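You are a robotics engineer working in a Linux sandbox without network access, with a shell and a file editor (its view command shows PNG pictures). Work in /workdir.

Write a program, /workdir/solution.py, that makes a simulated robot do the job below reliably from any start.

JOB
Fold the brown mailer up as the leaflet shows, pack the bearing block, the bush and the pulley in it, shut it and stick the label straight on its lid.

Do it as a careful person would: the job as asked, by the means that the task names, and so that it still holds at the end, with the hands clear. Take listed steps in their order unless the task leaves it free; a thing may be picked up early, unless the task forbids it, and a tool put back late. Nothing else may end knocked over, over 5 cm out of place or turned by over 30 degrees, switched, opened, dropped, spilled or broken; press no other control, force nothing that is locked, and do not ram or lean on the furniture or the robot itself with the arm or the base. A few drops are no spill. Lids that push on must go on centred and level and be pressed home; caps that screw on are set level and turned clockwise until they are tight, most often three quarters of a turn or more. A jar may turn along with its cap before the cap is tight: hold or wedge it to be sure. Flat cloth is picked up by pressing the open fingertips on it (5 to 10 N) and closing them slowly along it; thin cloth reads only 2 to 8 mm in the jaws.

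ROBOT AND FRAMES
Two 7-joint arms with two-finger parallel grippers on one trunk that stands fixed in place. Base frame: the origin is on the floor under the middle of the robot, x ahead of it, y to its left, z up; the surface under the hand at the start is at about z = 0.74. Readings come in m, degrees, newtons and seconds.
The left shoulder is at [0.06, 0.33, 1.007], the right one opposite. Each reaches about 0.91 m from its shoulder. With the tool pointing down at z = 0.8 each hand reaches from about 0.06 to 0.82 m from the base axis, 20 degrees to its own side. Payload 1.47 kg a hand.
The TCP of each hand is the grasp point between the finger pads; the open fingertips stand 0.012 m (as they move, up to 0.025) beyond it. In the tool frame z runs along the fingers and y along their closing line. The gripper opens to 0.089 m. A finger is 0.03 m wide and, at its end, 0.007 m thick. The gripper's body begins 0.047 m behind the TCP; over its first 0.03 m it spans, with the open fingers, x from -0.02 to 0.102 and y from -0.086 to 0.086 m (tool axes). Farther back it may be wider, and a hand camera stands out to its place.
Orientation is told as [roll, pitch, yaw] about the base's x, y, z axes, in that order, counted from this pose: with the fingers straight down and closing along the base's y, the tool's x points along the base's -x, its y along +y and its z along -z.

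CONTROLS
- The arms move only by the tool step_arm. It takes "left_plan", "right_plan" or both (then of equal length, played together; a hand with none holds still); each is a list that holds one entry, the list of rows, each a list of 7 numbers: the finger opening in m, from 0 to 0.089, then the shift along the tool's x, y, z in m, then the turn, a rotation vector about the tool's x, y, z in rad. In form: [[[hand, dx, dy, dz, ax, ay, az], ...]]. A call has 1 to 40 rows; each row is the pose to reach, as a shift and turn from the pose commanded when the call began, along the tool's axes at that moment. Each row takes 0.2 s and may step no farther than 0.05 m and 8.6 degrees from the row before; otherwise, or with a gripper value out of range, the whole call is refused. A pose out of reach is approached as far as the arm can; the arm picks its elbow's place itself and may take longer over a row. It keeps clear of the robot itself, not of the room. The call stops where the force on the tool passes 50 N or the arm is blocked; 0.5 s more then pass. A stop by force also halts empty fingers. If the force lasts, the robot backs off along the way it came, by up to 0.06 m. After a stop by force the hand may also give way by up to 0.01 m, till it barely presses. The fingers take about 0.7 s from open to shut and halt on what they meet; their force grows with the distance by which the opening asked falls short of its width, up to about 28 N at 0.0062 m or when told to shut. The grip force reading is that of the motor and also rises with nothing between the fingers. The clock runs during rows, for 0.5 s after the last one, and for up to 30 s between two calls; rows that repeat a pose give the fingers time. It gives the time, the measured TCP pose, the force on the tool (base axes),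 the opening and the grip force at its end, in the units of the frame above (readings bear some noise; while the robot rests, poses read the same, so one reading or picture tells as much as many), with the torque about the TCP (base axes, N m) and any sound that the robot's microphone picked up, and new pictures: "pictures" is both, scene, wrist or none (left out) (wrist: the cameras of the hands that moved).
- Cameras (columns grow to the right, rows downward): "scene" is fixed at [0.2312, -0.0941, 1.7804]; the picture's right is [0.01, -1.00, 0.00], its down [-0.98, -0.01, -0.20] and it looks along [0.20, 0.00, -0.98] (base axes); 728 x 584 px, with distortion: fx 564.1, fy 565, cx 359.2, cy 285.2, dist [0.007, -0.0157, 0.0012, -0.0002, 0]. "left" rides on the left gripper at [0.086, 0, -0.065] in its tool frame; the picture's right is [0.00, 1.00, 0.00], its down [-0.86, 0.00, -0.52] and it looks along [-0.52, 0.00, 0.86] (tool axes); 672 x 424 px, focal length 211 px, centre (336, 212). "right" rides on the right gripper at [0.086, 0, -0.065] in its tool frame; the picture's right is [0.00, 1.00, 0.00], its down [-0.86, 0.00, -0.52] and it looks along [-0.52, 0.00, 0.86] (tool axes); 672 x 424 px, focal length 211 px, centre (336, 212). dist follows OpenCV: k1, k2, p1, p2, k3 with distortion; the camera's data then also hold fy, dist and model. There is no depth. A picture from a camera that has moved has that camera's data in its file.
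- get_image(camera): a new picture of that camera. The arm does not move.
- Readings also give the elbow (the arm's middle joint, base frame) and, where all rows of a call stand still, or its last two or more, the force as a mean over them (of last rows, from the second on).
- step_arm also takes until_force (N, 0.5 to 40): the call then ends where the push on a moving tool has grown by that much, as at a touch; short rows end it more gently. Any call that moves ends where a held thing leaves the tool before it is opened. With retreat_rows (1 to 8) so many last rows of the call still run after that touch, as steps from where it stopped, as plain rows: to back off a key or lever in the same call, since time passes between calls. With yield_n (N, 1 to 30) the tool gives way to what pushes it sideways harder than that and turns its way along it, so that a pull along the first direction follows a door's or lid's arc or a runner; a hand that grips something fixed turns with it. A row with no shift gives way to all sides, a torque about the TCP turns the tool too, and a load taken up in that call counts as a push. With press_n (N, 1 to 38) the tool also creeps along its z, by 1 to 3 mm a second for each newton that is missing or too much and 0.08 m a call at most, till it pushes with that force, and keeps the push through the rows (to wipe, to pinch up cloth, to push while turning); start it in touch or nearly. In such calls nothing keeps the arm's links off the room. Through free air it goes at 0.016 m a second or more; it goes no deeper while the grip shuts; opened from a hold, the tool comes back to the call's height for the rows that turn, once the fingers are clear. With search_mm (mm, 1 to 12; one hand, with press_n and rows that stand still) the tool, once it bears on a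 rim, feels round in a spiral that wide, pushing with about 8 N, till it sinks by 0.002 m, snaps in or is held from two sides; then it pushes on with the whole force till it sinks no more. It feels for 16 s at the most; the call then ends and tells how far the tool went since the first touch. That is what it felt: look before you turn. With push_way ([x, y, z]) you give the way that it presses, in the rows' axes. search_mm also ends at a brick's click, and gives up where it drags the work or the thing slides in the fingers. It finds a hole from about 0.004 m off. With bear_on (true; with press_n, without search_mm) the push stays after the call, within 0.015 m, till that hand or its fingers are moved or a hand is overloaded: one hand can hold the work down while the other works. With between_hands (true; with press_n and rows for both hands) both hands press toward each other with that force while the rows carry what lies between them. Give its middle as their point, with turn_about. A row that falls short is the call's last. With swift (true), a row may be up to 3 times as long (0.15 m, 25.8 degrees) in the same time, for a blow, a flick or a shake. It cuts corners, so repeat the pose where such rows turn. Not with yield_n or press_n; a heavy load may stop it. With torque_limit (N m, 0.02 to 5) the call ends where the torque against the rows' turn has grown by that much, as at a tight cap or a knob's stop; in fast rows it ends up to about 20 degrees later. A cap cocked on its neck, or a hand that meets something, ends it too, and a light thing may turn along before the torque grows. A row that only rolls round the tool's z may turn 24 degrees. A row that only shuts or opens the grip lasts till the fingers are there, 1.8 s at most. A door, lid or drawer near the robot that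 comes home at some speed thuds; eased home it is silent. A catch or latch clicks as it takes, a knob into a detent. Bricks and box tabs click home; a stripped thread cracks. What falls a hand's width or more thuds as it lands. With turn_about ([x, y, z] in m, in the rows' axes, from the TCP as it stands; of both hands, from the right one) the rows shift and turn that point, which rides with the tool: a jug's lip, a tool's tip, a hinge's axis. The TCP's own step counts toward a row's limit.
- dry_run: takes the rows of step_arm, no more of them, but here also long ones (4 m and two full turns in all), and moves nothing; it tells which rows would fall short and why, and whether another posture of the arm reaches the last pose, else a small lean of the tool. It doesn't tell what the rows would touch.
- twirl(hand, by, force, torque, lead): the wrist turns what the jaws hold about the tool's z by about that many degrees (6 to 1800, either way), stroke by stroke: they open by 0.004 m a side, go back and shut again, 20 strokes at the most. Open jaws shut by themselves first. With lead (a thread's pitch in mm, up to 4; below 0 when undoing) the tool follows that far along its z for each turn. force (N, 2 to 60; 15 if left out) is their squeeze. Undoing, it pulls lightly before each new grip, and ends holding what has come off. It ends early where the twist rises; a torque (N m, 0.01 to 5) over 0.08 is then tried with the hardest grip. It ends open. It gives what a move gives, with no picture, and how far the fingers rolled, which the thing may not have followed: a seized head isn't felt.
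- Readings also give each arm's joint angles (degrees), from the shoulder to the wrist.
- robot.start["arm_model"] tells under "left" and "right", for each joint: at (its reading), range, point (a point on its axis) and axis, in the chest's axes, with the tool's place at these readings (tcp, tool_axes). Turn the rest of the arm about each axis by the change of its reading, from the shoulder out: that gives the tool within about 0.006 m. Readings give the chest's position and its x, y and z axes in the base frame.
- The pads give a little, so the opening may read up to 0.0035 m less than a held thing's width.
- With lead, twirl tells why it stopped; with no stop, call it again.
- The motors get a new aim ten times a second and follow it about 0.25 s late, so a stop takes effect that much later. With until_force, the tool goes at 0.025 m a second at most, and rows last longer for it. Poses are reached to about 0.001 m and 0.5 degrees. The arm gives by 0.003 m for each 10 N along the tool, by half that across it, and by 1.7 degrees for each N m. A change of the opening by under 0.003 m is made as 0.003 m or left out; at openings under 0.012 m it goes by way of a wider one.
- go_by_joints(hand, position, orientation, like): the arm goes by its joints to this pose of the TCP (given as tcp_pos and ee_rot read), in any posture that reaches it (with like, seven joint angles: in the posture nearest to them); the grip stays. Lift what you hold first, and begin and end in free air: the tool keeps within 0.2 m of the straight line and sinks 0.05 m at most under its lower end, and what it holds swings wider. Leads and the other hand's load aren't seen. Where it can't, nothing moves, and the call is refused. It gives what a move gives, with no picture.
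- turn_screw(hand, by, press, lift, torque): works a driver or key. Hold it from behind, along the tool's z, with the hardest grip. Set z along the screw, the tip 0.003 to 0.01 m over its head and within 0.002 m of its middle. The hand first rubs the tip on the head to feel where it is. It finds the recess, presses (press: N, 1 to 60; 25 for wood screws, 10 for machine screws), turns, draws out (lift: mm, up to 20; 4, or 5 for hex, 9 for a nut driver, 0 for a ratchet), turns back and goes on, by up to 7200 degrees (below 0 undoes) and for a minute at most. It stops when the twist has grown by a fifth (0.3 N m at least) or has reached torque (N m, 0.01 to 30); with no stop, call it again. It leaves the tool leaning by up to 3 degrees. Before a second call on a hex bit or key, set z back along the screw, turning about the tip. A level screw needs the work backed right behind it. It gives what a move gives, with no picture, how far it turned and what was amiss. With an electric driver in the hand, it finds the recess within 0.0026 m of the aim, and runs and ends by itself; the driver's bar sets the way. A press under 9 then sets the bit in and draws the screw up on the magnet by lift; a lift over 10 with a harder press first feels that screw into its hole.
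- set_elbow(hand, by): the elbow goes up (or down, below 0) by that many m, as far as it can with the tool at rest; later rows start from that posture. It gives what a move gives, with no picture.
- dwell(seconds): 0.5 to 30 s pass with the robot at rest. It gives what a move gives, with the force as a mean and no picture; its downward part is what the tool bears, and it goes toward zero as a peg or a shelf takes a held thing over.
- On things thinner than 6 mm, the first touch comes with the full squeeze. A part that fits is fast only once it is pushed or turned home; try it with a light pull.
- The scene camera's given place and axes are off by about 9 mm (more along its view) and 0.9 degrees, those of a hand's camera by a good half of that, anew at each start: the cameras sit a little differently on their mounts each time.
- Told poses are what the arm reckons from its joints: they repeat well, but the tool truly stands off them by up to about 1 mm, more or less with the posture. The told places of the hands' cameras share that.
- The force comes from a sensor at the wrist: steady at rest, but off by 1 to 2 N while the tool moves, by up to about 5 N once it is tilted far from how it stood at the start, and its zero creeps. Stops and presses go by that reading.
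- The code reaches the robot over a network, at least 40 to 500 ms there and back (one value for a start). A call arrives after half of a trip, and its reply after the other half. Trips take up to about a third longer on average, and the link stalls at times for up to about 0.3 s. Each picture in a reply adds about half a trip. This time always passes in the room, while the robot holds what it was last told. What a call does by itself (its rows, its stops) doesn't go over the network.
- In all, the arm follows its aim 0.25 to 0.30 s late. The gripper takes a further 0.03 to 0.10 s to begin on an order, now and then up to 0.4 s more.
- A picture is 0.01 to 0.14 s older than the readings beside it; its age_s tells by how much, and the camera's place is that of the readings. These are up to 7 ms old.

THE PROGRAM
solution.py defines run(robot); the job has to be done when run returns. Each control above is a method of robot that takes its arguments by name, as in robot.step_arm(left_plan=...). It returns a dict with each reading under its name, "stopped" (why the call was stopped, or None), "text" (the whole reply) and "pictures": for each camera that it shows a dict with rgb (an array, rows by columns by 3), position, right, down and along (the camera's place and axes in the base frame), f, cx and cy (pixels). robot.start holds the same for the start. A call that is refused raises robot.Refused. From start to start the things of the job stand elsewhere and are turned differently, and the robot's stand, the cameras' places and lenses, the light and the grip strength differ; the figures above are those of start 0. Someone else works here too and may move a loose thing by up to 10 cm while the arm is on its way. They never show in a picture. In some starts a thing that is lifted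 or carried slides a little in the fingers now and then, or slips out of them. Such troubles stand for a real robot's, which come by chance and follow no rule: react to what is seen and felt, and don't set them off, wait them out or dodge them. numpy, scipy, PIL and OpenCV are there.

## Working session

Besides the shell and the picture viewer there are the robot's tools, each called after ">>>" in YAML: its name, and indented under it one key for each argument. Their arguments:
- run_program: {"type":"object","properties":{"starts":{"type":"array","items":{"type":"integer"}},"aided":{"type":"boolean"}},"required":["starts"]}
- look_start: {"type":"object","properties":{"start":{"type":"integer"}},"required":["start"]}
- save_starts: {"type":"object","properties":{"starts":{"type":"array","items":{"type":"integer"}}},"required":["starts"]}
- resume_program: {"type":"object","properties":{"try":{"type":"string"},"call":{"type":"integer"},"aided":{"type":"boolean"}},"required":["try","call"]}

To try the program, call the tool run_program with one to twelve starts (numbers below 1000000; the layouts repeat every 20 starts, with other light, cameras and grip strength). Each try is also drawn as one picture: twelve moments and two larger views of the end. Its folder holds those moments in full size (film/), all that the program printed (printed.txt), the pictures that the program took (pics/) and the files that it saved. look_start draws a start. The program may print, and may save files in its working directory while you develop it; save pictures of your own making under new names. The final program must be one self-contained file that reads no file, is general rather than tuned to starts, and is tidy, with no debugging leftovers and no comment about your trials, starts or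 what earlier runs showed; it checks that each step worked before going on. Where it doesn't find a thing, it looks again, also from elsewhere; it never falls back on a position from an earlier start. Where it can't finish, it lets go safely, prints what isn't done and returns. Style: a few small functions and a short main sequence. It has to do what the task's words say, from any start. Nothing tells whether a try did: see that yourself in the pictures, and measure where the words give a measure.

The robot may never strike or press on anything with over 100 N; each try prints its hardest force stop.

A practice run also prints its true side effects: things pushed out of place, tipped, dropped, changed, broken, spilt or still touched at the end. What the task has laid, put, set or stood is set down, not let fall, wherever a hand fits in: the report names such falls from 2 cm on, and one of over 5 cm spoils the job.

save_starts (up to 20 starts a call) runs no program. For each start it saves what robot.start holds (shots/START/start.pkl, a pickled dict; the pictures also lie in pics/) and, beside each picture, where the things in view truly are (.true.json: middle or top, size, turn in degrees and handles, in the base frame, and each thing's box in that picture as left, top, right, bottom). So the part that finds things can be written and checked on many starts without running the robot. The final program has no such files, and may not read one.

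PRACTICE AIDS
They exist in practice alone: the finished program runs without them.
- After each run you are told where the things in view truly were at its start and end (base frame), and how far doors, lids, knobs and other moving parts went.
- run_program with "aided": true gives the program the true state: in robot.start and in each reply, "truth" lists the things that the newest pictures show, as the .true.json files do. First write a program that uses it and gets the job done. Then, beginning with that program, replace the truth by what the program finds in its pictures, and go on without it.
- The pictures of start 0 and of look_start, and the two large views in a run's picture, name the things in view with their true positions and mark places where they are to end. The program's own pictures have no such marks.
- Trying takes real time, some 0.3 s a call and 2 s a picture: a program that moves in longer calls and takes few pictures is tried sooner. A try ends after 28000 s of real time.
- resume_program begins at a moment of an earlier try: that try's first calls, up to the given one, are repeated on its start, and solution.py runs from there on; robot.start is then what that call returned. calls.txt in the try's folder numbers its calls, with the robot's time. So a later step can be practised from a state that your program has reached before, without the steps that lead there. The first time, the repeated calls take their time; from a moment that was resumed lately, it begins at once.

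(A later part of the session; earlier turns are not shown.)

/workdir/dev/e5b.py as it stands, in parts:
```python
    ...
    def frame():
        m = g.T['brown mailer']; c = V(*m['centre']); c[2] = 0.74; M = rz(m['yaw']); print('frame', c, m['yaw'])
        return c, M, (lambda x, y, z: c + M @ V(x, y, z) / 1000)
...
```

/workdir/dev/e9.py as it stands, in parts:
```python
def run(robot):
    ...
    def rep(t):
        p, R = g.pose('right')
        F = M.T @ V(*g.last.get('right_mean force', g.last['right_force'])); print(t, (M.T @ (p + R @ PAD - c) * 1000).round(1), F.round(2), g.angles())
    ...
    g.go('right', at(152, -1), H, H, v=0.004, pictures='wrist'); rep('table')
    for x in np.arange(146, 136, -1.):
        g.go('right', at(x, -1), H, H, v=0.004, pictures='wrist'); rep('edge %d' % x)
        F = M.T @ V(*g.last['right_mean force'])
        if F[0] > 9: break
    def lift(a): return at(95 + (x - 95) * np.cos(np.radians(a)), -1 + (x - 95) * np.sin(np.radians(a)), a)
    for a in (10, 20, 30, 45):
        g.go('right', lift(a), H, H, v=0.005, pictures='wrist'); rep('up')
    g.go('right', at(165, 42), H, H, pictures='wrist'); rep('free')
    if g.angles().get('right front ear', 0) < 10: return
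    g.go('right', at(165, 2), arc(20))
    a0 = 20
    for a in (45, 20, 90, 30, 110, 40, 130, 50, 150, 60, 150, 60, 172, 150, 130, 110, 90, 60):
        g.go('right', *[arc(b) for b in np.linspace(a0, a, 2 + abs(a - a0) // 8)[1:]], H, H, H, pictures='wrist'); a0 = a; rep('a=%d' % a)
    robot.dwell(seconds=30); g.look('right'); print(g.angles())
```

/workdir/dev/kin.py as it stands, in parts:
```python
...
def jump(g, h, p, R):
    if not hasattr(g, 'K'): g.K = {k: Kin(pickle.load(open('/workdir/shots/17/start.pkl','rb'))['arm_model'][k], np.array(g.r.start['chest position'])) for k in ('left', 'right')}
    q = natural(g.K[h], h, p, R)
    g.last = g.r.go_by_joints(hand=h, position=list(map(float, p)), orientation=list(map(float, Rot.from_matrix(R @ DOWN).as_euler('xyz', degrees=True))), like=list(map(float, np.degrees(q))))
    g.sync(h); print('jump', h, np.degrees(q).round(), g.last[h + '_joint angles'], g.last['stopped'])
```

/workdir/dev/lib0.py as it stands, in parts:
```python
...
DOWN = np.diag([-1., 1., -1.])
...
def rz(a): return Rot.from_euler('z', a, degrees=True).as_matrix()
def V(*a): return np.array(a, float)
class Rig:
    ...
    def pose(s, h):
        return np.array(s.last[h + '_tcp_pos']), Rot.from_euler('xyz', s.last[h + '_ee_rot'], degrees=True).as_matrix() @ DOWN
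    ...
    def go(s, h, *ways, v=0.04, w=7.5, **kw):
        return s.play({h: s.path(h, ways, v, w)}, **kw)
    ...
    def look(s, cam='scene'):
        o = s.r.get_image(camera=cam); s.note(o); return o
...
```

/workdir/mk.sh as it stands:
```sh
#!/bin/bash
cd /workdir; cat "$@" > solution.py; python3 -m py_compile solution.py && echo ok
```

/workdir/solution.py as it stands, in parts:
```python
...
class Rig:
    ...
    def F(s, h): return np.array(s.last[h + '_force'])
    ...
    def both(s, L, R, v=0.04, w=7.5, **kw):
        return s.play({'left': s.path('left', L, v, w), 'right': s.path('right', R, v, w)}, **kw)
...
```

>>> resume_program:
  try: "007_start17"
  call: 3
  aided: true

```text
start 17: the program ran to its end; ended at 45 s after 17 calls; force stops 0; side effects: ship box front is still touched; picture: runs/024_start17/film.png
truly, at the start (base frame, m): brown mailer middle [0.473, 0.022, 0.741], turned -86.0 degrees; bearing block middle [0.496, 0.302, 0.748], turned 92.0 degrees; brown mailer inside top [0.477, 0.022, 0.743], turned -86.0 degrees; bush middle [0.608, 0.188, 0.748], turned 167.0 degrees; pulley middle [0.346, 0.29, 0.748], turned -176.0 degrees; label middle [0.515, -0.321, 0.815], turned -123.0 degrees; brown mailer left inner wall middle [0.457, 0.22, 0.741], turned to 0.0 degrees (shut 90.0, open 0.0); brown mailer right outer wall middle [0.483, -0.108, 0.741], turned to -0.0 degrees (shut 90.0, open 0.0); brown mailer left wall top middle [0.46, 0.186, 0.741], turned to 0.0 degrees (shut 90.0, open 0.0); brown mailer right wall top middle [0.486, -0.142, 0.741], turned to 0.0 degrees (shut 90.0, open 0.0); brown mailer right back ear middle [0.566, -0.09, 0.741], turned to 0.0 degrees (shut 90.0, open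 0.0); brown mailer left front ear middle [0.38, 0.134, 0.741], turned to -0.0 degrees (shut 90.0, open 0.0); brown mailer left outer wall middle [0.463, 0.152, 0.741], turned to -0.0 degrees (shut 90.0, open 0.0); brown mailer right inner wall middle [0.489, -0.177, 0.741], turned to 0.0 degrees (shut 90.0, open 0.0); brown mailer right front ear middle [0.398, -0.103, 0.741], turned to -0.0 degrees (shut 90.0, open 0.0); brown mailer back wall middle [0.558, 0.029, 0.741], turned to -0.0 degrees (shut 90.0, open 0.0)
truly, at the end (base frame, m): brown mailer middle [0.474, 0.021, 0.742], turned -85.0 degrees; bearing block middle [0.496, 0.302, 0.748], turned 92.0 degrees; brown mailer inside top [0.478, 0.022, 0.743], turned -85.0 degrees; bush middle [0.608, 0.188, 0.748], turned 167.0 degrees; pulley middle [0.346, 0.29, 0.748], turned -176.0 degrees; label middle [0.515, -0.321, 0.815], turned -123.0 degrees; brown mailer front wall middle [0.389, 0.015, 0.741], turned to 0.0 degrees (shut 90.0, open 0.0); brown mailer right front ear middle [0.4, -0.104, 0.744], turned to 6.5 degrees (shut 90.0, open 0.0); brown mailer left front ear middle [0.381, 0.133, 0.742], turned to 0.1 degrees (shut 90.0, open 0.0); brown mailer right wall top middle [0.487, -0.143, 0.742], turned to -0.0 degrees (shut 90.0, open 0.0); brown mailer right inner wall middle [0.49, -0.177, 0.742], turned to -0.0 degrees (shut 90.0, open 0.0); brown mailer right outer wall middle [0.484, -0.108, 0.742], turned to 0.0 degrees (shut 90.0, open 0.0); brown mailer left outer wall middle [0.464, 0.151, 0.742], turned to 0.0 degrees (shut 90.0, open 0.0); brown mailer left wall top middle [0.461, 0.186, 0.742], turned to -0.0 degrees (shut 90.0, open 0.0); brown mailer back wall middle [0.56,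 0.028, 0.742], turned to -0.0 degrees (shut 90.0, open 0.0); brown mailer right back ear middle [0.567, -0.09, 0.742], turned to 0.0 degrees (shut 90.0, open 0.0)
truly, parts that move: brown mailer left inner wall turns from 90 (shut) to 0 (open) degrees: 0 at the start, 0 to 0 on the way, 0 at the end; brown mailer right outer wall turns from 90 (shut) to 0 (open) degrees: -0 at the start, -0 to -0 on the way, 0 at the end; brown mailer left wall top turns from 90 (shut) to 0 (open) degrees: 0 at the start, 0 to 0 on the way, -0 at the end; brown mailer right wall top turns from 90 (shut) to 0 (open) degrees: 0 at the start, 0 to 0 on the way, -0 at the end; brown mailer right back ear turns from 90 (shut) to 0 (open) degrees: 0 at the start, 0 to 0 on the way, 0 at the end; brown mailer left front ear turns from 90 (shut) to 0 (open) degrees: -0 at the start, -0 to 0.1 on the way, 0.1 at the end; brown mailer left outer wall turns from 90 (shut) to 0 (open) degrees: -0 at the start, -0 to -0 on the way, 0 at the end; brown mailer right inner wall turns from 90 (shut) to 0 (open) degrees: 0 at the start, 0 to 0 on the way, -0 at the end
jump right [  27.   -6.    0.  142.    0.   44. -157.] [33.4, -6.3, -6.0, 142.3, -1.0, 44.1, -156.2] None
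card left t=25.1 p [0.3897 0.045  0.7709] err [0. 0. 0.] F [-8.9  6.9 34.6] open 0.0 
table [151.6 -80.3  -0.1] [-0.04 -0.03  1.16] {}
edge 146 [145.6 -80.8  -0.2] [ 1.48 -0.3   2.54] {}
edge 145 [145.3 -80.8  -0.2] [2.39 0.03 2.52] {}
edge 144 [145.1 -80.7  -0.2] [ 4.37 -0.8   3.42] {}
edge 143 [145.  -80.7  -0.2] [ 6.03 -1.6   4.23] {}
edge 142 [144.9 -80.6  -0.2] [6.96 0.03 3.64] {}
edge 141 [144.7 -80.6  -0.2] [ 8.56 -0.78  4.4 ] {}
edge 140 [144.5 -80.7  -0.1] [10.18 -1.62  5.23] {}
up [143.3 -80.4   6.4] [8.38 0.11 0.53] {'right front ear': 7.3}
up [141.1 -79.9  15.1] [ 8.81 -0.7   1.91] {'right front ear': 15.7}
up [137.9 -79.5  22.8] [10.57 -2.71  3.76] {'right front ear': 24.6}
up [125.9 -80.6  31.3] [-0.2   0.15 -0.26] {'right front ear': 6.5}
free [164.8 -80.7  42.3] [ 0.27 -0.12 -0.27] {'right front ear': 6.5}
```

```bash
cd /workdir; python3 - <<'EOF'
s=open('dev/e9.py').read()
a=s.index("    def lift(a)"); b=s.index("    g.go('right', at(165, 42)")
s=s[:a]+"""    def lift(a): return at(95 + (x - 95) * np.cos(np.radians(a)), -1 + (x - 95) * np.sin(np.radians(a)))
    g.go('right', *[lift(a) for a in (15, 30, 45)], pictures='wrist'); rep('up')
"""+s[b:]
open('dev/e9.py','w').write(s)
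EOF
./mk.sh dev/lib0.py dev/kin.py dev/e9.py
```

```text
ok
```

>>> resume_program:
  try: "007_start17"
  call: 3
  aided: true

```text
start 17: the program ran to its end; ended at 125 s after 35 calls; force stops 0; side effects: ship box front is still touched; picture: runs/025_start17/film.png
truly, at the start (base frame, m): brown mailer middle [0.473, 0.022, 0.741], turned -86.0 degrees; bearing block middle [0.496, 0.302, 0.748], turned 92.0 degrees; brown mailer inside top [0.477, 0.022, 0.743], turned -86.0 degrees; bush middle [0.608, 0.188, 0.748], turned 167.0 degrees; pulley middle [0.346, 0.29, 0.748], turned -176.0 degrees; label middle [0.515, -0.321, 0.815], turned -123.0 degrees; brown mailer left inner wall middle [0.457, 0.22, 0.741], turned to 0.0 degrees (shut 90.0, open 0.0); brown mailer right outer wall middle [0.483, -0.108, 0.741], turned to -0.0 degrees (shut 90.0, open 0.0); brown mailer left wall top middle [0.46, 0.186, 0.741], turned to 0.0 degrees (shut 90.0, open 0.0); brown mailer right wall top middle [0.486, -0.142, 0.741], turned to 0.0 degrees (shut 90.0, open 0.0); brown mailer right back ear middle [0.566, -0.09, 0.741], turned to 0.0 degrees (shut 90.0, open 0.0); brown mailer left front ear middle [0.38, 0.134, 0.741], turned to -0.0 degrees (shut 90.0, open 0.0); brown mailer left outer wall middle [0.463, 0.152, 0.741], turned to -0.0 degrees (shut 90.0, open 0.0); brown mailer right inner wall middle [0.489, -0.177, 0.741], turned to 0.0 degrees (shut 90.0, open 0.0); brown mailer right front ear middle [0.398, -0.103, 0.741], turned to -0.0 degrees (shut 90.0, open 0.0); brown mailer back wall middle [0.558, 0.029, 0.741], turned to -0.0 degrees (shut 90.0, open 0.0)
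truly, at the end (base frame, m): brown mailer middle [0.475, 0.021, 0.742], turned -86.0 degrees; bearing block middle [0.496, 0.302, 0.748], turned 92.0 degrees; brown mailer inside top [0.479, 0.021, 0.743], turned -86.0 degrees; bush middle [0.608, 0.188, 0.748], turned 167.0 degrees; pulley middle [0.346, 0.29, 0.748], turned -176.0 degrees; label middle [0.515, -0.321, 0.815], turned -123.0 degrees; brown mailer front wall middle [0.39, 0.014, 0.741], turned to 0.0 degrees (shut 90.0, open 0.0); brown mailer right front ear middle [0.399, -0.084, 0.765], turned to 80.9 degrees (shut 90.0, open 0.0); brown mailer left front ear middle [0.382, 0.132, 0.742], turned to 0.1 degrees (shut 90.0, open 0.0); brown mailer right outer wall middle [0.485, -0.109, 0.742], turned to 0.0 degrees (shut 90.0, open 0.0); brown mailer right wall top middle [0.488, -0.144, 0.742], turned to -0.0 degrees (shut 90.0, open 0.0); brown mailer right inner wall middle [0.491, -0.178, 0.742], turned to -0.0 degrees (shut 90.0, open 0.0); brown mailer left outer wall middle [0.465, 0.15, 0.742], turned to 0.0 degrees (shut 90.0, open 0.0); brown mailer left wall top middle [0.462, 0.185, 0.742], turned to -0.0 degrees (shut 90.0, open 0.0); brown mailer back wall middle [0.561, 0.027, 0.742], turned to -0.1 degrees (shut 90.0, open 0.0); brown mailer right back ear middle [0.568, -0.091, 0.742], turned to -0.0 degrees (shut 90.0, open 0.0)
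truly, parts that move: brown mailer left inner wall turns from 90 (shut) to 0 (open) degrees: 0 at the start, 0 to 0 on the way, 0 at the end; brown mailer right outer wall turns from 90 (shut) to 0 (open) degrees: -0 at the start, -0 to -0 on the way, 0 at the end; brown mailer left wall top turns from 90 (shut) to 0 (open) degrees: 0 at the start, 0 to 0 on the way, -0 at the end; brown mailer right wall top turns from 90 (shut) to 0 (open) degrees: 0 at the start, 0 to 0 on the way, -0 at the end; brown mailer right back ear turns from 90 (shut) to 0 (open) degrees: 0 at the start, 0 to 0 on the way, -0 at the end; brown mailer left front ear turns from 90 (shut) to 0 (open) degrees: -0 at the start, -0 to 0.1 on the way, 0.1 at the end; brown mailer left outer wall turns from 90 (shut) to 0 (open) degrees: -0 at the start, -0 to -0 on the way, 0 at the end; brown mailer right inner wall turns from 90 (shut) to 0 (open) degrees: 0 at the start, 0 to 0 on the way, -0 at the end
jump right [  27.   -6.    0.  142.    0.   44. -157.] [33.4, -6.3, -6.0, 142.3, -1.0, 44.1, -156.2] None
card left t=25.1 p [0.3897 0.045  0.7709] err [0. 0. 0.] F [-8.9  6.9 34.6] open 0.0 
table [151.6 -80.3  -0.1] [-0.04 -0.03  1.16] {}
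edge 146 [145.6 -80.8  -0.2] [ 1.48 -0.3   2.54] {}
edge 145 [145.3 -80.8  -0.2] [2.39 0.03 2.52] {}
edge 144 [145.1 -80.7  -0.2] [ 4.37 -0.8   3.42] {}
edge 143 [145.  -80.7  -0.2] [ 6.03 -1.6   4.23] {}
edge 142 [144.9 -80.6  -0.2] [6.96 0.03 3.64] {}
edge 141 [144.7 -80.6  -0.2] [ 8.56 -0.78  4.4 ] {}
edge 140 [144.5 -80.7  -0.1] [10.18 -1.62  5.23] {}
up [130.8 -80.8  32.7] [10.64 -2.52  7.7 ] {'right front ear': 42.2}
free [164.8 -80.6  42.2] [ 0.5  -0.19  0.  ] {'right front ear': 16.2}
a=45 [138.2 -80.1  22.1] [ 4.77 -0.16  2.52] {'right front ear': 45.3}
a=20 [149.2 -80.5   2.5] [1.8  0.03 0.35] {'right front ear': 21.1}
a=90 [102.4 -80.2  37.3] [ 0.8  -0.24 -0.4 ] {'right front ear': 91.6}
a=30 [144.3 -80.5  10.4] [-0.2   0.04 -0.11] {'right front ear': 46.3}
a=110 [ 85.7 -80.5  38.3] [0.61 0.41 0.02] {'right front ear': 112.0}
a=40 [140.1 -80.8  18. ] [ 0.03 -0.02 -0.05] {'right front ear': 57.7}
a=130 [ 70.9 -80.1  33.7] [-0.    0.23  0.94] {'right front ear': 128.3}
a=50 [138.4 -80.3  27.4] [ 8.94 -1.57  8.85] {'right front ear': 43.3}
a=150 [ 62.7 -80.7  22.6] [0.99 0.19 0.38] {'right front ear': 147.8}
a=60 [130.2 -79.9  34.4] [ 7.72 -4.06 12.08] {'right front ear': 56.0}
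a=150 [ 62.6 -80.   22.9] [ 0.59 -0.55  0.28] {'right front ear': 147.3}
a=60 [130.1 -79.8  34.6] [ 7.57 -3.32 11.59] {'right front ear': 55.8}
a=172 [ 57.1 -80.1   9.9] [0.07 0.17 0.54] {'right front ear': 168.9}
a=150 [ 62.6 -80.1  22.9] [ 0.21 -0.27  0.31] {'right front ear': 147.6}
a=130 [ 71.5 -79.6  32.8] [-0.65 -0.35  0.76] {'right front ear': 129.2}
a=110 [ 85.3 -80.5  40.2] [-1.63 -2.02  4.3 ] {'right front ear': 111.4}
a=90 [100.5 -80.4  43.3] [-0.36 -4.88 12.29] {'right front ear': 93.6}
a=60 [127.4 -80.2  29.3] [ 0.2  -0.06 -0.39] {'right front ear': 80.9}
{'right front ear': 80.9}
```

```bash
cd /workdir; cat > dev/e10.py <<'EOF'
def run(robot):
    g = Rig(robot)
    H = (None, None)
    jump(g, 'right', V(0.45, -0.12, 0.90), DOWN)
    # left camera looks along -y at the right gripper
    along = V(0, -1, 0); down = V(0, 0, -1); right = np.cross(down, along)
    C = np.array([[0, 1, 0], [-0.857, 0, -0.515], [-0.515, 0, 0.857]])
    R = np.array([right, down, along]).T @ C
    jump(g, 'left', V(0.45, 0.17, 0.98) - R @ V(0.086, 0, -0.065), R)
    out = []
    for yaw, op in ((0, 0), (-90, 0), (-90, 0.03), (-90, 0.06), (-90, 0.089), (-180, 0.089), (-270, 0)):
        g.go('right', (None, rz(yaw + 45 * (yaw < 0 and out[-1][3] != yaw)) @ DOWN, op), (None, rz(yaw) @ DOWN, op), H, H, H, H)
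        o = g.look('left')['pictures']['left']
        out.append((o, g.pose('right'), op, yaw))
    pickle.dump(out, open('grip.pkl', 'wb'))
EOF
./mk.sh dev/lib0.py dev/kin.py dev/e10.py
```

```text
ok
```

>>> resume_program:
  try: "007_start17"
  call: 3

```text
start 17: the program crashed; ended at 19 s after 2 calls; force stops 0; side effects: none; picture: runs/026_start17/film.png
truly, at the start (base frame, m): brown mailer middle [0.473, 0.022, 0.741], turned -86.0 degrees; bearing block middle [0.496, 0.302, 0.748], turned 92.0 degrees; brown mailer inside top [0.477, 0.022, 0.743], turned -86.0 degrees; bush middle [0.608, 0.188, 0.748], turned 167.0 degrees; pulley middle [0.346, 0.29, 0.748], turned -176.0 degrees; label middle [0.515, -0.321, 0.815], turned -123.0 degrees; brown mailer left inner wall middle [0.457, 0.22, 0.741], turned to 0.0 degrees (shut 90.0, open 0.0); brown mailer right outer wall middle [0.483, -0.108, 0.741], turned to -0.0 degrees (shut 90.0, open 0.0); brown mailer left wall top middle [0.46, 0.186, 0.741], turned to 0.0 degrees (shut 90.0, open 0.0); brown mailer right wall top middle [0.486, -0.142, 0.741], turned to 0.0 degrees (shut 90.0, open 0.0); brown mailer right back ear middle [0.566, -0.09, 0.741], turned to 0.0 degrees (shut 90.0, open 0.0); brown mailer left front ear middle [0.38, 0.134, 0.741], turned to -0.0 degrees (shut 90.0, open 0.0); brown mailer left outer wall middle [0.463, 0.152, 0.741], turned to -0.0 degrees (shut 90.0, open 0.0); brown mailer right inner wall middle [0.489, -0.177, 0.741], turned to 0.0 degrees (shut 90.0, open 0.0); brown mailer right front ear middle [0.398, -0.103, 0.741], turned to -0.0 degrees (shut 90.0, open 0.0); brown mailer back wall middle [0.558, 0.029, 0.741],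 turned to -0.0 degrees (shut 90.0, open 0.0)
truly, at the end (base frame, m): brown mailer middle [0.473, 0.022, 0.741], turned -86.0 degrees; bearing block middle [0.496, 0.302, 0.748], turned 92.0 degrees; brown mailer inside top [0.477, 0.022, 0.743], turned -86.0 degrees; bush middle [0.608, 0.188, 0.748], turned 167.0 degrees; pulley middle [0.346, 0.29, 0.748], turned -176.0 degrees; label middle [0.515, -0.321, 0.815], turned -123.0 degrees; brown mailer right outer wall middle [0.483, -0.108, 0.741], turned to -0.0 degrees (shut 90.0, open 0.0); brown mailer right wall top middle [0.486, -0.142, 0.741], turned to 0.0 degrees (shut 90.0, open 0.0); brown mailer right front ear middle [0.398, -0.103, 0.741], turned to -0.0 degrees (shut 90.0, open 0.0); brown mailer right inner wall middle [0.489, -0.177, 0.741], turned to 0.0 degrees (shut 90.0, open 0.0); brown mailer right back ear middle [0.566, -0.09, 0.741], turned to 0.0 degrees (shut 90.0, open 0.0); brown mailer front wall middle [0.388, 0.015, 0.741], turned to 0.0 degrees (shut 90.0, open 0.0); brown mailer back wall middle [0.558, 0.029, 0.741], turned to -0.0 degrees (shut 90.0, open 0.0); brown mailer right lid wing middle [0.651, -0.075, 0.741], turned to 0.0 degrees (shut 90.0, open 0.0); brown mailer left inner wall middle [0.457, 0.22, 0.741], turned to 0.0 degrees (shut 90.0, open 0.0); brown mailer left wall top middle [0.46, 0.186, 0.741], turned to 0.0 degrees (shut 90.0, open 0.0)
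truly, parts that move: brown mailer left inner wall turns from 90 (shut) to 0 (open) degrees: 0 at the start, 0 to 0 on the way, 0 at the end; brown mailer right outer wall turns from 90 (shut) to 0 (open) degrees: -0 at the start, -0 to -0 on the way, -0 at the end; brown mailer left wall top turns from 90 (shut) to 0 (open) degrees: 0 at the start, 0 to 0 on the way, 0 at the end; brown mailer right wall top turns from 90 (shut) to 0 (open) degrees: 0 at the start, 0 to 0 on the way, 0 at the end; brown mailer right back ear turns from 90 (shut) to 0 (open) degrees: 0 at the start, 0 to 0 on the way, 0 at the end; brown mailer left front ear turns from 90 (shut) to 0 (open) degrees: -0 at the start, -0 to -0 on the way, -0 at the end; brown mailer left outer wall turns from 90 (shut) to 0 (open) degrees: -0 at the start, -0 to -0 on the way, -0 at the end; brown mailer right inner wall turns from 90 (shut) to 0 (open) degrees: 0 at the start, 0 to 0 on the way, 0 at the end
jump right [  28.   -0.    0.  129.   -0.   51. -152.] [30.6, -0.1, -2.3, 128.7, 0.1, 51.5, -151.8] None
Traceback (most recent call last):
  File "solution.py", line 119, in run
    jump(g, 'left', V(0.45, 0.17, 0.98) - R @ V(0.086, 0, -0.065), R)
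    ~~~~^^^^^^^^^^^^^^^^^^^^^^^^^^^^^^^^^^^^^^^^^^^^^^^^^^^^^^^^^^^^^
  File "solution.py", line 109, in jump
    g.last = g.r.go_by_joints(hand=h, position=list(map(float, p)), orientation=list(map(float, Rot.from_matrix(R @ DOWN).as_euler('xyz', degrees=True))), like=list(map(float, np.degrees(q))))
             ~~~~~~~~~~~~~~~~^^^^^^^^^^^^^^^^^^^^^^^^^^^^^^^^^^^^^^^^^^^^^^^^^^^^^^^^^^^^^^^^^^^^^^^^^^^^^^^^^^^^^^^^^^^^^^^^^^^^^^^^^^^^^^^^^^^^^^^^^^^^^^^^^^^^^^^^^^^^^^^^^^^^^^^^^^^^^^^^^^^
Refused: it found no way there; nothing moved
```

```bash
cd /workdir; sed -i 's/down = V(0, 0, -1); right/down = V(0, 0, 1); right/' dev/e10.py; ./mk.sh dev/lib0.py dev/kin.py dev/e10.py
```

```text
ok
```

>>> resume_program:
  try: "007_start17"
  call: 3

```text
start 17: the program ran to its end; ended at 43 s after 16 calls; force stops 0; side effects: none; picture: runs/027_start17/film.png
truly, at the start (base frame, m): brown mailer middle [0.473, 0.022, 0.741], turned -86.0 degrees; bearing block middle [0.496, 0.302, 0.748], turned 92.0 degrees; brown mailer inside top [0.477, 0.022, 0.743], turned -86.0 degrees; bush middle [0.608, 0.188, 0.748], turned 167.0 degrees; pulley middle [0.346, 0.29, 0.748], turned -176.0 degrees; label middle [0.515, -0.321, 0.815], turned -123.0 degrees; brown mailer left inner wall middle [0.457, 0.22, 0.741], turned to 0.0 degrees (shut 90.0, open 0.0); brown mailer right outer wall middle [0.483, -0.108, 0.741], turned to -0.0 degrees (shut 90.0, open 0.0); brown mailer left wall top middle [0.46, 0.186, 0.741], turned to 0.0 degrees (shut 90.0, open 0.0); brown mailer right wall top middle [0.486, -0.142, 0.741], turned to 0.0 degrees (shut 90.0, open 0.0); brown mailer right back ear middle [0.566, -0.09, 0.741], turned to 0.0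 degrees (shut 90.0, open 0.0); brown mailer left front ear middle [0.38, 0.134, 0.741], turned to -0.0 degrees (shut 90.0, open 0.0); brown mailer left outer wall middle [0.463, 0.152, 0.741], turned to -0.0 degrees (shut 90.0, open 0.0); brown mailer right inner wall middle [0.489, -0.177, 0.741], turned to 0.0 degrees (shut 90.0, open 0.0); brown mailer right front ear middle [0.398, -0.103, 0.741], turned to -0.0 degrees (shut 90.0, open 0.0); brown mailer back wall middle [0.558, 0.029, 0.741], turned to -0.0 degrees (shut 90.0, open 0.0)
truly, at the end (base frame, m): brown mailer middle [0.473, 0.022, 0.741], turned -86.0 degrees; bearing block middle [0.496, 0.302, 0.748], turned 92.0 degrees; brown mailer inside top [0.477, 0.022, 0.743], turned -86.0 degrees; bush middle [0.608, 0.188, 0.748], turned 167.0 degrees; pulley middle [0.346, 0.29, 0.748], turned -176.0 degrees; label middle [0.515, -0.321, 0.815], turned -123.0 degrees; brown mailer right outer wall middle [0.483, -0.108, 0.741], turned to -0.0 degrees (shut 90.0, open 0.0); brown mailer right wall top middle [0.486, -0.142, 0.741], turned to 0.0 degrees (shut 90.0, open 0.0); brown mailer right front ear middle [0.398, -0.103, 0.741], turned to -0.0 degrees (shut 90.0, open 0.0); brown mailer right inner wall middle [0.489, -0.177, 0.741], turned to 0.0 degrees (shut 90.0, open 0.0); brown mailer right back ear middle [0.566, -0.09, 0.741], turned to 0.0 degrees (shut 90.0, open 0.0); brown mailer front wall middle [0.388, 0.015, 0.741], turned to 0.0 degrees (shut 90.0, open 0.0); brown mailer back wall middle [0.558, 0.029, 0.741], turned to -0.0 degrees (shut 90.0, open 0.0); brown mailer right lid wing middle [0.651, -0.075, 0.741], turned to 0.0 degrees (shut 90.0, open 0.0); label feeder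 middle [0.557, -0.349, 0.777], turned -123.0 degrees; brown mailer left outer wall middle [0.463, 0.152, 0.741], turned to -0.0 degrees (shut 90.0, open 0.0)
truly, parts that move: brown mailer left inner wall turns from 90 (shut) to 0 (open) degrees: 0 at the start, 0 to 0 on the way, 0 at the end; brown mailer right outer wall turns from 90 (shut) to 0 (open) degrees: -0 at the start, -0 to -0 on the way, -0 at the end; brown mailer left wall top turns from 90 (shut) to 0 (open) degrees: 0 at the start, 0 to 0 on the way, 0 at the end; brown mailer right wall top turns from 90 (shut) to 0 (open) degrees: 0 at the start, 0 to 0 on the way, 0 at the end; brown mailer right back ear turns from 90 (shut) to 0 (open) degrees: 0 at the start, 0 to 0 on the way, 0 at the end; brown mailer left front ear turns from 90 (shut) to 0 (open) degrees: -0 at the start, -0 to -0 on the way, -0 at the end; brown mailer left outer wall turns from 90 (shut) to 0 (open) degrees: -0 at the start, -0 to -0 on the way, -0 at the end; brown mailer right inner wall turns from 90 (shut) to 0 (open) degrees: 0 at the start, 0 to 0 on the way, 0 at the end
jump right [  28.   -0.    0.  129.   -0.   51. -152.] [30.6, -0.1, -2.3, 128.7, 0.1, 51.5, -151.8] None
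jump left [ 18. -10.  -6. 134.  68.  64.  64.] [18.9, -10.1, -6.8, 134.3, 67.7, 62.9, 64.5] None
```

```bash
cd /workdir; cat > dev/gripview.py <<'EOF'
import pickle, numpy as np, cv2, glob
out = pickle.load(open(glob.glob('/workdir/runs/027_start17/**/grip.pkl', recursive=True)[0], 'rb'))
ims = []
for o, (p, R), op, yaw in [out[i] for i in (0, 1, 3, 4)]:
    ax = 0 if yaw % 180 == 0 else 1
    S = 2.0
    u, v = np.meshgrid(np.arange(-130, 130, 1 / S), np.arange(-300, 40, 1 / S))
    P = p + (u[..., None] * R[:, ax] + v[..., None] * R[:, 2]) / 1000 - np.array(o['position'])
    z = P @ np.array(o['along'])
    im = cv2.remap(np.array(o['rgb'], np.uint8)[..., ::-1], (o['f'] * (P @ np.array(o['right'])) / z + o['cx']).astype('f4'), (o['f'] * (P @ np.array(o['down'])) / z + o['cy']).astype('f4'), cv2.INTER_CUBIC)
    im = (255 * (im / 255.) ** 0.7).astype('u1')
    for a in range(-120, 130, 20):
        cv2.line(im, (int((a + 130) * S), 0), (int((a + 130) * S), 9999), (0, 0, 255) if a == 0 else (0, 200, 255), 1); cv2.putText(im, str(a), (int((a + 130) * S) - 12, 12), 0, 0.35, (0, 0, 255))
    for a in range(0, 320, 20):
        y = int((324.5 - a) * S); cv2.line(im, (0, y), (9999, y), (0, 200, 255), 1); cv2.putText(im, str(a), (2, y), 0, 0.4, (0, 0, 255))
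    ims.append(im)
cv2.imwrite('/workdir/pics/a.png', np.hstack(ims))
EOF
python3 dev/gripview.py
```

```text
(no output)
```

View /workdir/pics/a.png

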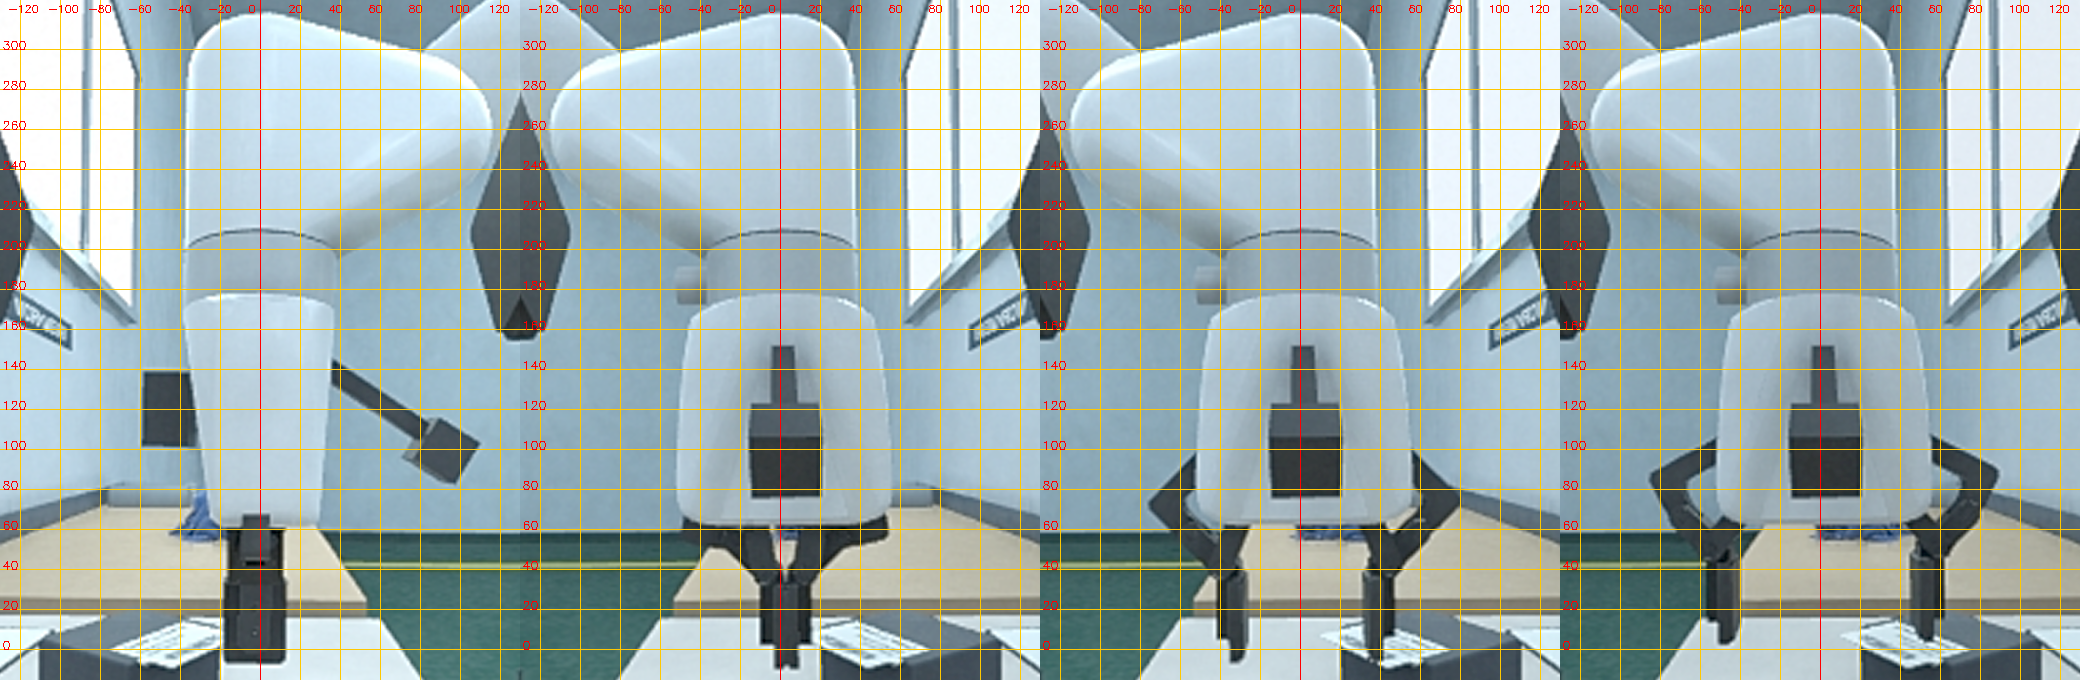

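```bash
cd /workdir; python3 - <<'EOF'
import json,glob
T={}
for f in glob.glob('shots/17/pics/*.true.json'):
    for t in json.load(open(f))['things']: T[t['name']]=t
for n in ('brown mailer','brown mailer front wall','brown mailer right inner wall','label','bush'): print(T[n])
EOF
cat runs/025_start17/calls.txt | tail -3; ls -la --time-style=full-iso runs/025_start17 | head; ls -la --time-style=full-iso runs/024_start17 | head -5
```

```text
{'name': 'brown mailer', 'centre': [0.473, 0.022, 0.741], 'size': [0.196, 0.108, 0.003], 'yaw': -86.0, 'tilt': 0, 'foot_top_z': [0.74, 0.743], 'box': [166, 144, 284, 204]}
36 93.9 s step_arm
37 124.6 s dwell
38 124.7 s get_image
total 1260
drwxr-xr-x  4 agent agent    4096 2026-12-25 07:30:48.924940093 +0000 .
drwxr-xr-x 28 agent agent    4096 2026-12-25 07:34:12.480947532 +0000 ..
-rw-r--r--  1 agent agent     723 1970-01-01 00:00:00.000000000 +0000 calls.txt
drwxr-xr-x  2 agent agent    4096 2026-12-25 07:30:48.912940092 +0000 film
-rw-r--r--  1 agent agent 1251582 1970-01-01 00:00:00.000000000 +0000 film.png
drwxr-xr-x  2 agent agent    4096 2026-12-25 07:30:30.097089834 +0000 pics
-rw-r--r--  1 agent agent    2047 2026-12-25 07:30:30.104939405 +0000 printed.txt
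-rw-r--r--  1 agent agent    8756 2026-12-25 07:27:50.423982461 +0000 solution.py
total 1116
drwxr-xr-x  4 agent agent    4096 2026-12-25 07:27:01.352931775 +0000 .
drwxr-xr-x 28 agent agent    4096 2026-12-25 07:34:12.480947532 +0000 ..
-rw-r--r--  1 agent agent     381 1970-01-01 00:00:00.000000000 +0000 calls.txt
drwxr-xr-x  2 agent agent    4096 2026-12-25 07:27:01.344931775 +0000 filmTraceback (most recent call last):
  File "<stdin>", line 5, in <module>
KeyError: 'brown mailer front wall'
```

```bash
cd /workdir; python3 - <<'EOF'
import json,glob
for f in glob.glob('shots/17/pics/*.true.json'):
    for t in json.load(open(f))['things']:
        if t['name'] in ('brown mailer left inner wall','label','bush'): print(t)
    break
import pickle
s=pickle.load(open('shots/17/start.pkl','rb')); print([k for k in s]); print(s['text'][-900:] if 'text' in s else '')
EOF
```

```text
{'name': 'bush', 'centre': [0.608, 0.188, 0.748], 'size': [0.042, 0.042, 0.016], 'yaw': 167.0, 'tilt': 0, 'foot_top_z': [0.74, 0.756], 'box': [404, 263, 428, 282]}
{'name': 'label', 'centre': [0.515, -0.321, 0.815], 'size': [0.09, 0.066, 0.0], 'yaw': -123.0, 'tilt': 0, 'foot_top_z': [0.815, 0.816], 'box': [487, 440, 555, 516]}
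{'name': 'brown mailer left inner wall', 'centre': [0.457, 0.22, 0.741], 'handles': [[0.456, 0.244, 0.741]], 'moves': 'turns', 'axis': [1.0, 0.08, 0.0], 'pivot': [0.46, 0.19, 0.741], 'now': 0.0, 'shut_open': [90.0, 0.0], 'box': [294, 265, 362, 295]}
['stopped', 'text', 'time', 'left_tcp_pos', 'left_ee_rot', 'left_force', 'left_torque', 'left_opening', 'left_gripper_force', 'left_joint angles', 'left_elbow', 'right_tcp_pos', 'right_ee_rot', 'right_force', 'right_torque', 'right_opening', 'right_gripper_force', 'right_joint angles', 'right_elbow', 'chest position', 'chest axes', 'pictures', 'arm_model']
time: 0.0
left_tcp_pos: [0.3993, 0.234, 1.0563]
left_ee_rot: [0.0, -0.1, 0.0]
left_force: [0.0, 0.0, 0.0]
left_torque: [0.0, 0.0, 0.0]
left_opening: 0.0887
left_gripper_force: 0.0
left_joint angles: [82.2, -42.3, -46.9, 124.2, -29.5, 87.9, -135.0]
left_elbow: [0.0749, 0.504, 1.2479]
right_tcp_pos: [0.494, -0.0844, 1.0636]
right_ee_rot: [-0.1, 0.0, 0.0]
right_force: [0.0, 0.0, 0.0]
right_torque: [0.0, 0.0, 0.0]
right_opening: 0.0887
right_gripper_force: 0.0
right_joint angles: [14.8, 4.0, 15.4, 96.5, -1.1, 79.7, -149.6]
right_elbow: [0.1249, -0.2981, 1.2961]
chest position: [-0.0001, 0.0, 1.0072]
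chest axes: [[1.0, 0.0, 0.0], [0.0, 1.0, 0.0], [0.0, 0.0, 1.0]]
```

```bash
cd /workdir; mkdir -p src; cat > src/a_head.py <<'EOF'
"""Fold a cardboard mailer, pack three parts in it, shut it and label it.

Lengths are in mm and angles in degrees. The mailer's frame has its origin on the table under the
middle of the base panel, x along the box and y toward the lid. A stance is seven numbers: the
place of the fingertips, the turn of the hand, its lean along x and y, and the finger opening.
"""
import re

import cv2
import numpy as np
from scipy.optimize import least_squares
from scipy.spatial.transform import Rotation

TABLE = 740.0
FRONT, INWARD, BACK, OUTWARD = 0.0, 90.0, 180.0, 270.0  # where the hand's camera stands out
DOWN = np.diag([-1.0, 1.0, -1.0])


class Trouble(Exception):
    """A step did not work."""


def vec(*values):
    return np.array(values, float)


def heading(angle):
    return vec(np.cos(np.radians(angle)), np.sin(np.radians(angle)))


def rotation(axis, angle):
    return cv2.Rodrigues(np.radians(angle) * np.asarray(axis, float))[0]


def turned(xy, angle):
    return np.asarray(xy, float) @ rotation((0, 0, 1), angle)[:2, :2].T


def wrap(angle, period=360.0):
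    return (angle + period / 2) % period - period / 2


EOF
cat > src/b_motion.py <<'EOF'
# ---------------------------------------------------------------- moving the arms

def tip_length(opening):
    """How far the fingertips stand beyond the TCP."""
    return np.sqrt(55.0 ** 2 - (opening / 2 - 8.9) ** 2) - 29.77


def tool_pose(stance):
    """TCP and tool axes of a stance in the base frame."""
    axes = rotation((-stance[5], stance[4], 0), 1) @ rotation((0, 0, 1), stance[3]) @ DOWN
    return stance[:3] - axes[:, 2] * tip_length(stance[6]), axes


def natural_joints(side, stance):
    """Joint angles of an unswung posture that comes near a stance."""
    tcp, axes = tool_pose(stance)
    wrist = tcp - 250 * axes[:, 2] - vec(60, -330 * side, 0)
    bearing = np.degrees(np.arctan2(wrist[1], wrist[0]))
    return [side * bearing, 0, 0, 115, 0, 65, np.clip(side * (bearing - stance[3]) - 180, -170, 170)]


class Hand:
    def __init__(self, rig, name):
        self.rig, self.name = rig, name
        self.side = 1 if name == 'right' else -1
        self.stance = vec(0, 0, 0, 0, 0, 0, 1000 * rig.reply[name + '_opening']).clip(0, 89)
        self.pressing = False
        self.resync()

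    def measured(self):
        reply = self.rig.reply
        axes = Rotation.from_euler('xyz', reply[self.name + '_ee_rot'], degrees=True).as_matrix() @ DOWN
        back = -axes[:, 2]
        lean = back[:2] / np.sinc(np.arccos(min(back[2], 1)) / np.pi) * 180 / np.pi
        flat = rotation((lean[1], -lean[0], 0), 1) @ axes @ DOWN
        turn = self.stance[3] + wrap(np.degrees(np.arctan2(flat[1, 0], flat[0, 0])) - self.stance[3])
        tip = 1000 * vec(*reply[self.name + '_tcp_pos']) - back * tip_length(self.stance[6])
        return np.r_[tip, turn, lean, self.stance[6]]

    def resync(self):
        self.stance = self.measured()

    def force(self):
        reply = self.rig.reply
        return vec(*reply.get(self.name + '_mean force', reply[self.name + '_force']))

    def opening(self):
        return 1000 * self.rig.reply[self.name + '_opening']

    def shifted(self, x=0, y=0, z=0, opening=None):
        stance = self.stance + vec(x, y, z, 0, 0, 0, 0)
        stance[6] = stance[6] if opening is None else opening
        return stance

    def rows(self, ways, step=45.0):
        """Rows along stances; a way is a stance, or a stance with the longest step toward it."""
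        rows, last = [], self.stance
        for way in ways:
            goal, longest = way if isinstance(way, tuple) else (way, step)
            change = goal - last
            lean = np.hypot(*change[4:6])
            shift = np.linalg.norm(change[:3]) + 0.45 * lean + 0.3 * abs(change[6])
            rolls = np.abs(np.delete(change, (3, 6))).max() < 1e-6 and abs(change[6]) < 1e-6
            count = max(1, int(np.ceil(max(shift / longest, np.hypot(change[3], lean) / (23 if rolls else 8.2)) - 1e-6)))
            rows += [last + change * (i + 1) / count for i in range(count)]
            last = goal
        return rows

    def go(self, *ways, step=45.0, rest=0, **options):
        rows = self.rows(ways, step)
        return self.rig.play({self: rows + [(rows or [self.stance])[-1]] * rest}, **options)

    def jump(self, stance):
        """Go by the joints, which also brings the arm back to an unswung posture."""
        tcp, axes = tool_pose(np.r_[stance[:6], self.stance[6]])
        self.rig.reply = self.rig.robot.go_by_joints(
            hand=self.name, position=(tcp / 1000).tolist(),
            orientation=Rotation.from_matrix(axes @ DOWN).as_euler('xyz', degrees=True).tolist(),
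            like=[float(q) for q in natural_joints(self.side, stance)])
        self.stance = np.r_[stance[:6], self.stance[6]]

    def press(self, force):
        """Bear down on what lies under the fingertips, and keep bearing."""
        way = tool_pose(self.stance)[1].T @ vec(0, 0, -1)
        self.go(rest=4, press_n=force, bear_on=True, push_way=way.tolist())
        self.pressing = True

    def ease(self):
        """End a push."""
        if self.pressing:
            self.pressing = False
            self.go(self.shifted(z=25))
            self.resync()


class Rig:
    def __init__(self, robot):
        self.robot, self.reply = robot, robot.start
        self.left, self.right = Hand(self, 'left'), Hand(self, 'right')

    def other(self, hand):
        return self.left if hand is self.right else self.right

    def together(self, ways, step=45.0, **options):
        return self.play({hand: hand.rows(way, step) for hand, way in ways.items()}, **options)

    def play(self, plans, **options):
        """Play rows for one hand or both. Tells whether the call ended at a touch."""
        length = max(len(rows) for rows in plans.values())
        plans = {hand: rows + (rows or [hand.stance])[-1:] * (length - len(rows)) for hand, rows in plans.items()}
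        done = 0
        while done < length:
            call = {}
            for hand, rows in plans.items():
                tcp, axes = tool_pose(hand.stance)
                call[hand.name + '_plan'] = [[
                    [row[6] / 1000, *(axes.T @ (pose[0] - tcp) / 1000), *Rotation.from_matrix(axes.T @ pose[1]).as_rotvec()]
                    for row, pose in ((row, tool_pose(row)) for row in rows[done:done + 40])]]
            call = {key: np.array(plan).tolist() for key, plan in call.items()}
            self.reply = self.robot.step_arm(**call, **options)
            stopped = self.reply['stopped'] or ''
            short = 'out of reach' in self.reply['text']
            found = re.search(r'row (\d+)', self.reply['text']) if stopped or short else None
            done = done + int(found.group(1)) if found else min(done + 40, length)
            for hand, rows in plans.items():
                hand.stance = rows[done - 1].copy()
                if stopped or short:
                    hand.resync()
            trace(self, plans, options)
            if short:
                raise Trouble('a pose is out of reach')
            if 'held thing left' in stopped:
                done -= 1
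            elif stopped and 'until_force' in options and 'limit' not in stopped:
                return True
            elif stopped:
                raise Trouble('the arm was stopped: ' + stopped)
        return False


class Frame:
    """A place and a turn on the table, in which the left hand's stances mirror the right hand's."""

    def __init__(self, x, y, yaw):
        self.origin, self.yaw = vec(x, y), yaw

    def point(self, x, y, z=0.0):
        return np.r_[self.origin + turned((x, y), self.yaw), TABLE + z]

    def stance(self, hand, x, y, z, turn, lean=(0, 0), opening=0):
        return np.r_[self.point(hand.side * x, y, z), wrap(self.yaw + 90) - hand.side * turn,
                     turned((hand.side * lean[0], lean[1]), self.yaw), opening]

    def direction(self, hand, x, y):
        return np.r_[turned((hand.side * x, y), self.yaw), 0]


EOF
cat > dev/trace.py <<'EOF'
TRUTH = {}
VERBOSE = [0]
def note(o):
    for t in o.get('truth') or []: TRUTH[t['name']] = t
def trace(rig, plans, options):
    o = rig.reply; note(o)
    extra = [e for e in o['text'].split('chest axes')[1].split('\n')[1:] if e.strip() and not e.startswith(('pictures', 'truth', 'stops so far')) and 'joints allow' not in e and 'as much as was asked' not in e]
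    if extra: print('  >> t=%.0f' % o['time'], ' | '.join(extra)[:220])
    for h in plans:
        q = o[h.name + '_joint angles']
        if abs(q[6]) > 171 or abs(q[2]) > 70: print('  posture t=%.0f' % o['time'], h.name, np.round(q).astype(int).tolist())
def angles():
    short = lambda n: ''.join(w[0] for w in n.split()[2:]) if len(n.split()) > 3 else n.split()[2]
    return ' '.join('%s=%.0f' % (short(n), t['now']) for n, t in sorted(TRUTH.items()) if 'now' in t and abs(t['now']) > 0.7)
def true_frame():
    m = TRUTH['brown mailer']; c = 1000 * vec(*m['centre'][:2]); y = [m['yaw']]
    for n, t in TRUTH.items():
        if n.endswith(('front wall', 'back wall', 'outer wall')) and t.get('stamp') == m.get('stamp'):
            y.append(m['yaw'] + wrap(np.degrees(np.arctan2(t['axis'][1], t['axis'][0])) - m['yaw'], 90))
    return Frame(*c, float(np.mean(y)))
def peek(rig, cam, tag=''):
    o = rig.robot.get_image(camera=cam)
    for t in o.get('truth') or []: t['stamp'] = o['time']
    note(o)
    if 'brown mailer' not in TRUTH: return None
    f = true_frame()
    print('%s t=%.0f box %s %.1f tilt %s | %s' % (tag, o['time'], f.origin, f.yaw, TRUTH['brown mailer'].get('tilt'), angles()))
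    return f
def felt(hand, box, tag):
    m = hand.measured(); F = hand.force(); s = vec(hand.side, 1)
    print('   %s: tip %s %.1f err %s F %s %.1f op %.1f' % (tag, (turned(m[:2] - box.origin, -box.yaw) * s).round(1), m[2] - TABLE, (np.r_[turned((m - hand.stance)[:2], -box.yaw) * s, (m - hand.stance)[2]]).round(1), (turned(F[:2], -box.yaw) * s).round(1), F[2], hand.opening()))
np.set_printoptions(precision=2, suppress=True, linewidth=170)
EOF
cat > src/e_fold.py <<'EOF'
# ---------------------------------------------------------------- folding

def park(hand, box, turn=None):
    """Ways up and out to the hand's own side, where it is free to turn."""
    here = hand.stance.copy()
    here[2] = max(here[2], TABLE + 130)
    spot = box.stance(hand, 270, -50, 150, 0)
    spot[3], spot[6] = here[3], here[6]
    ways = [here, spot]
    if turn is not None:
        ways.append(np.r_[spot[:3], box.stance(hand, 0, 0, 0, turn)[3], spot[4:]])
    return ways


def hold(hand, box, x, y, turn, lean, opening, force):
    """Press the card down at a place, with the edge of both fingertips."""
    hand.ease()
    sink = 14 * np.sin(np.radians(np.hypot(*lean)))
    hand.go(*[box.stance(hand, x, y, z + sink, turn, lean, opening) for z in (100, 14)],
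            (box.stance(hand, x, y, 3 + sink, turn, lean, opening), 6))
    hand.press(force)
    felt(hand, box, 'hold')


def pry(hand, box, edge, outward, hinge, axis, force, angle, turn, lean=(0, 0)):
    """Lift a flap off the table by the friction of the fingers' flank on its edge."""
    edge, normal, hinge = vec(*edge, -1), np.r_[heading(outward), 0], vec(*hinge, 1.5)

    def stance(bite, lift=0.0, above=0.0):
        contact = hinge + rotation(axis, lift) @ (edge - bite * normal - hinge)
        return box.stance(hand, *(contact + 7 * normal + vec(0, 0, above)), turn, lean)

    bite = force / 2.5
    hand.go(stance(-7, above=90), stance(-7, above=12), (stance(-7), 7), (stance(bite), 2.5), rest=2)
    for _ in range(3):
        felt(hand, box, 'bite %.1f' % bite)
        missing = force - hand.force() @ box.direction(hand, *normal[:2])
        if missing < 1:
            break
        bite += min(missing / 1.8, 4)
        hand.go(stance(bite), step=2.5, rest=2)
    hand.go(*[stance(bite, lift) for lift in np.linspace(0, angle, int(angle / 14) + 2)[1:]], step=49)
    felt(hand, box, 'pried')
    hand.go(stance(-4, angle), stance(-15, angle, 10))


def swing(length, angle):
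    """Fingertip place (outward from the hinge, height) that holds a wall at an angle."""
    cos, sin = heading(angle)
    if angle <= 90:
        return length * cos + 1.5 * sin + 13, max(1.0, length * sin - 1.5 * cos - 14)
    proud = 1.5 + max(0.0, 6 * sin + 9 * cos)
    return (length - 15) * cos + proud * sin + 7, 1.5 + (length - 15) * sin - proud * cos


def sweep(hand, box, way, x, length, start, end, lean):
    """Swing the front (way -1) or back wall (way 1) up and over, and let it come back."""
    def stance(angle, out=0.0, up=0.0):
        reach, z = swing(length, angle)
        return box.stance(hand, x, way * (54 + reach + out), z + up, OUTWARD, lean)

    back = max(start, 0.6 * (end - 15) - 5)
    hand.go(stance(start, 10, 90), stance(start, 10), (stance(start), 8),
            *[stance(a) for a in np.linspace(start, end, int((end - start) / 10) + 2)[1:]], step=25, rest=2)
    felt(hand, box, 'swept'); peek(hand.rig, hand.name, 'bent')
    hand.go(*[stance(a) for a in np.linspace(end, back, int((end - back) / 12) + 2)[1:]], stance(back, 12), stance(back, 12, 40), step=30)


EOF
cat > dev/m1.py <<'EOF'
def run(robot):
    rig = Rig(robot); L, R = rig.left, rig.right; note(robot.start)
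    box = true_frame()
    for h in (L, R): h.jump(box.stance(h, 270, -50, 200, OUTWARD))
    hold(L, box, -20, 10, OUTWARD, (25, 0), 40, 36)
    R.go(box.stance(R, 45, -130, 130, OUTWARD))
    box = peek(rig, 'right', 'held')
    pry(R, box, (40, -117), -90, (0, -54), (-1, 0, 0), 14, 45, OUTWARD)
    box = peek(rig, 'right', 'front pried')
    sweep(R, box, -1, 45, 63, 12, 90, (10, 0))
    box = peek(rig, 'right', 'front 90')
    R.go(box.stance(R, 170, -60, 130, OUTWARD), box.stance(R, 150, 150, 130, OUTWARD))
    pry(R, box, (108, 207.9), 71.2, (0, 54), (1, 0, 0), 9, 65, OUTWARD + 18.8)
    box = peek(rig, 'right', 'back pried')
EOF
cat > mk2.sh <<'EOF'
#!/bin/bash
cd /workdir; cat src/*.py dev/trace.py "$@" > solution.py; python3 -m py_compile solution.py && echo ok; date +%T
EOF
chmod +x mk2.sh; ./mk2.sh dev/m1.py
```

```text
ok
07:46:44
```

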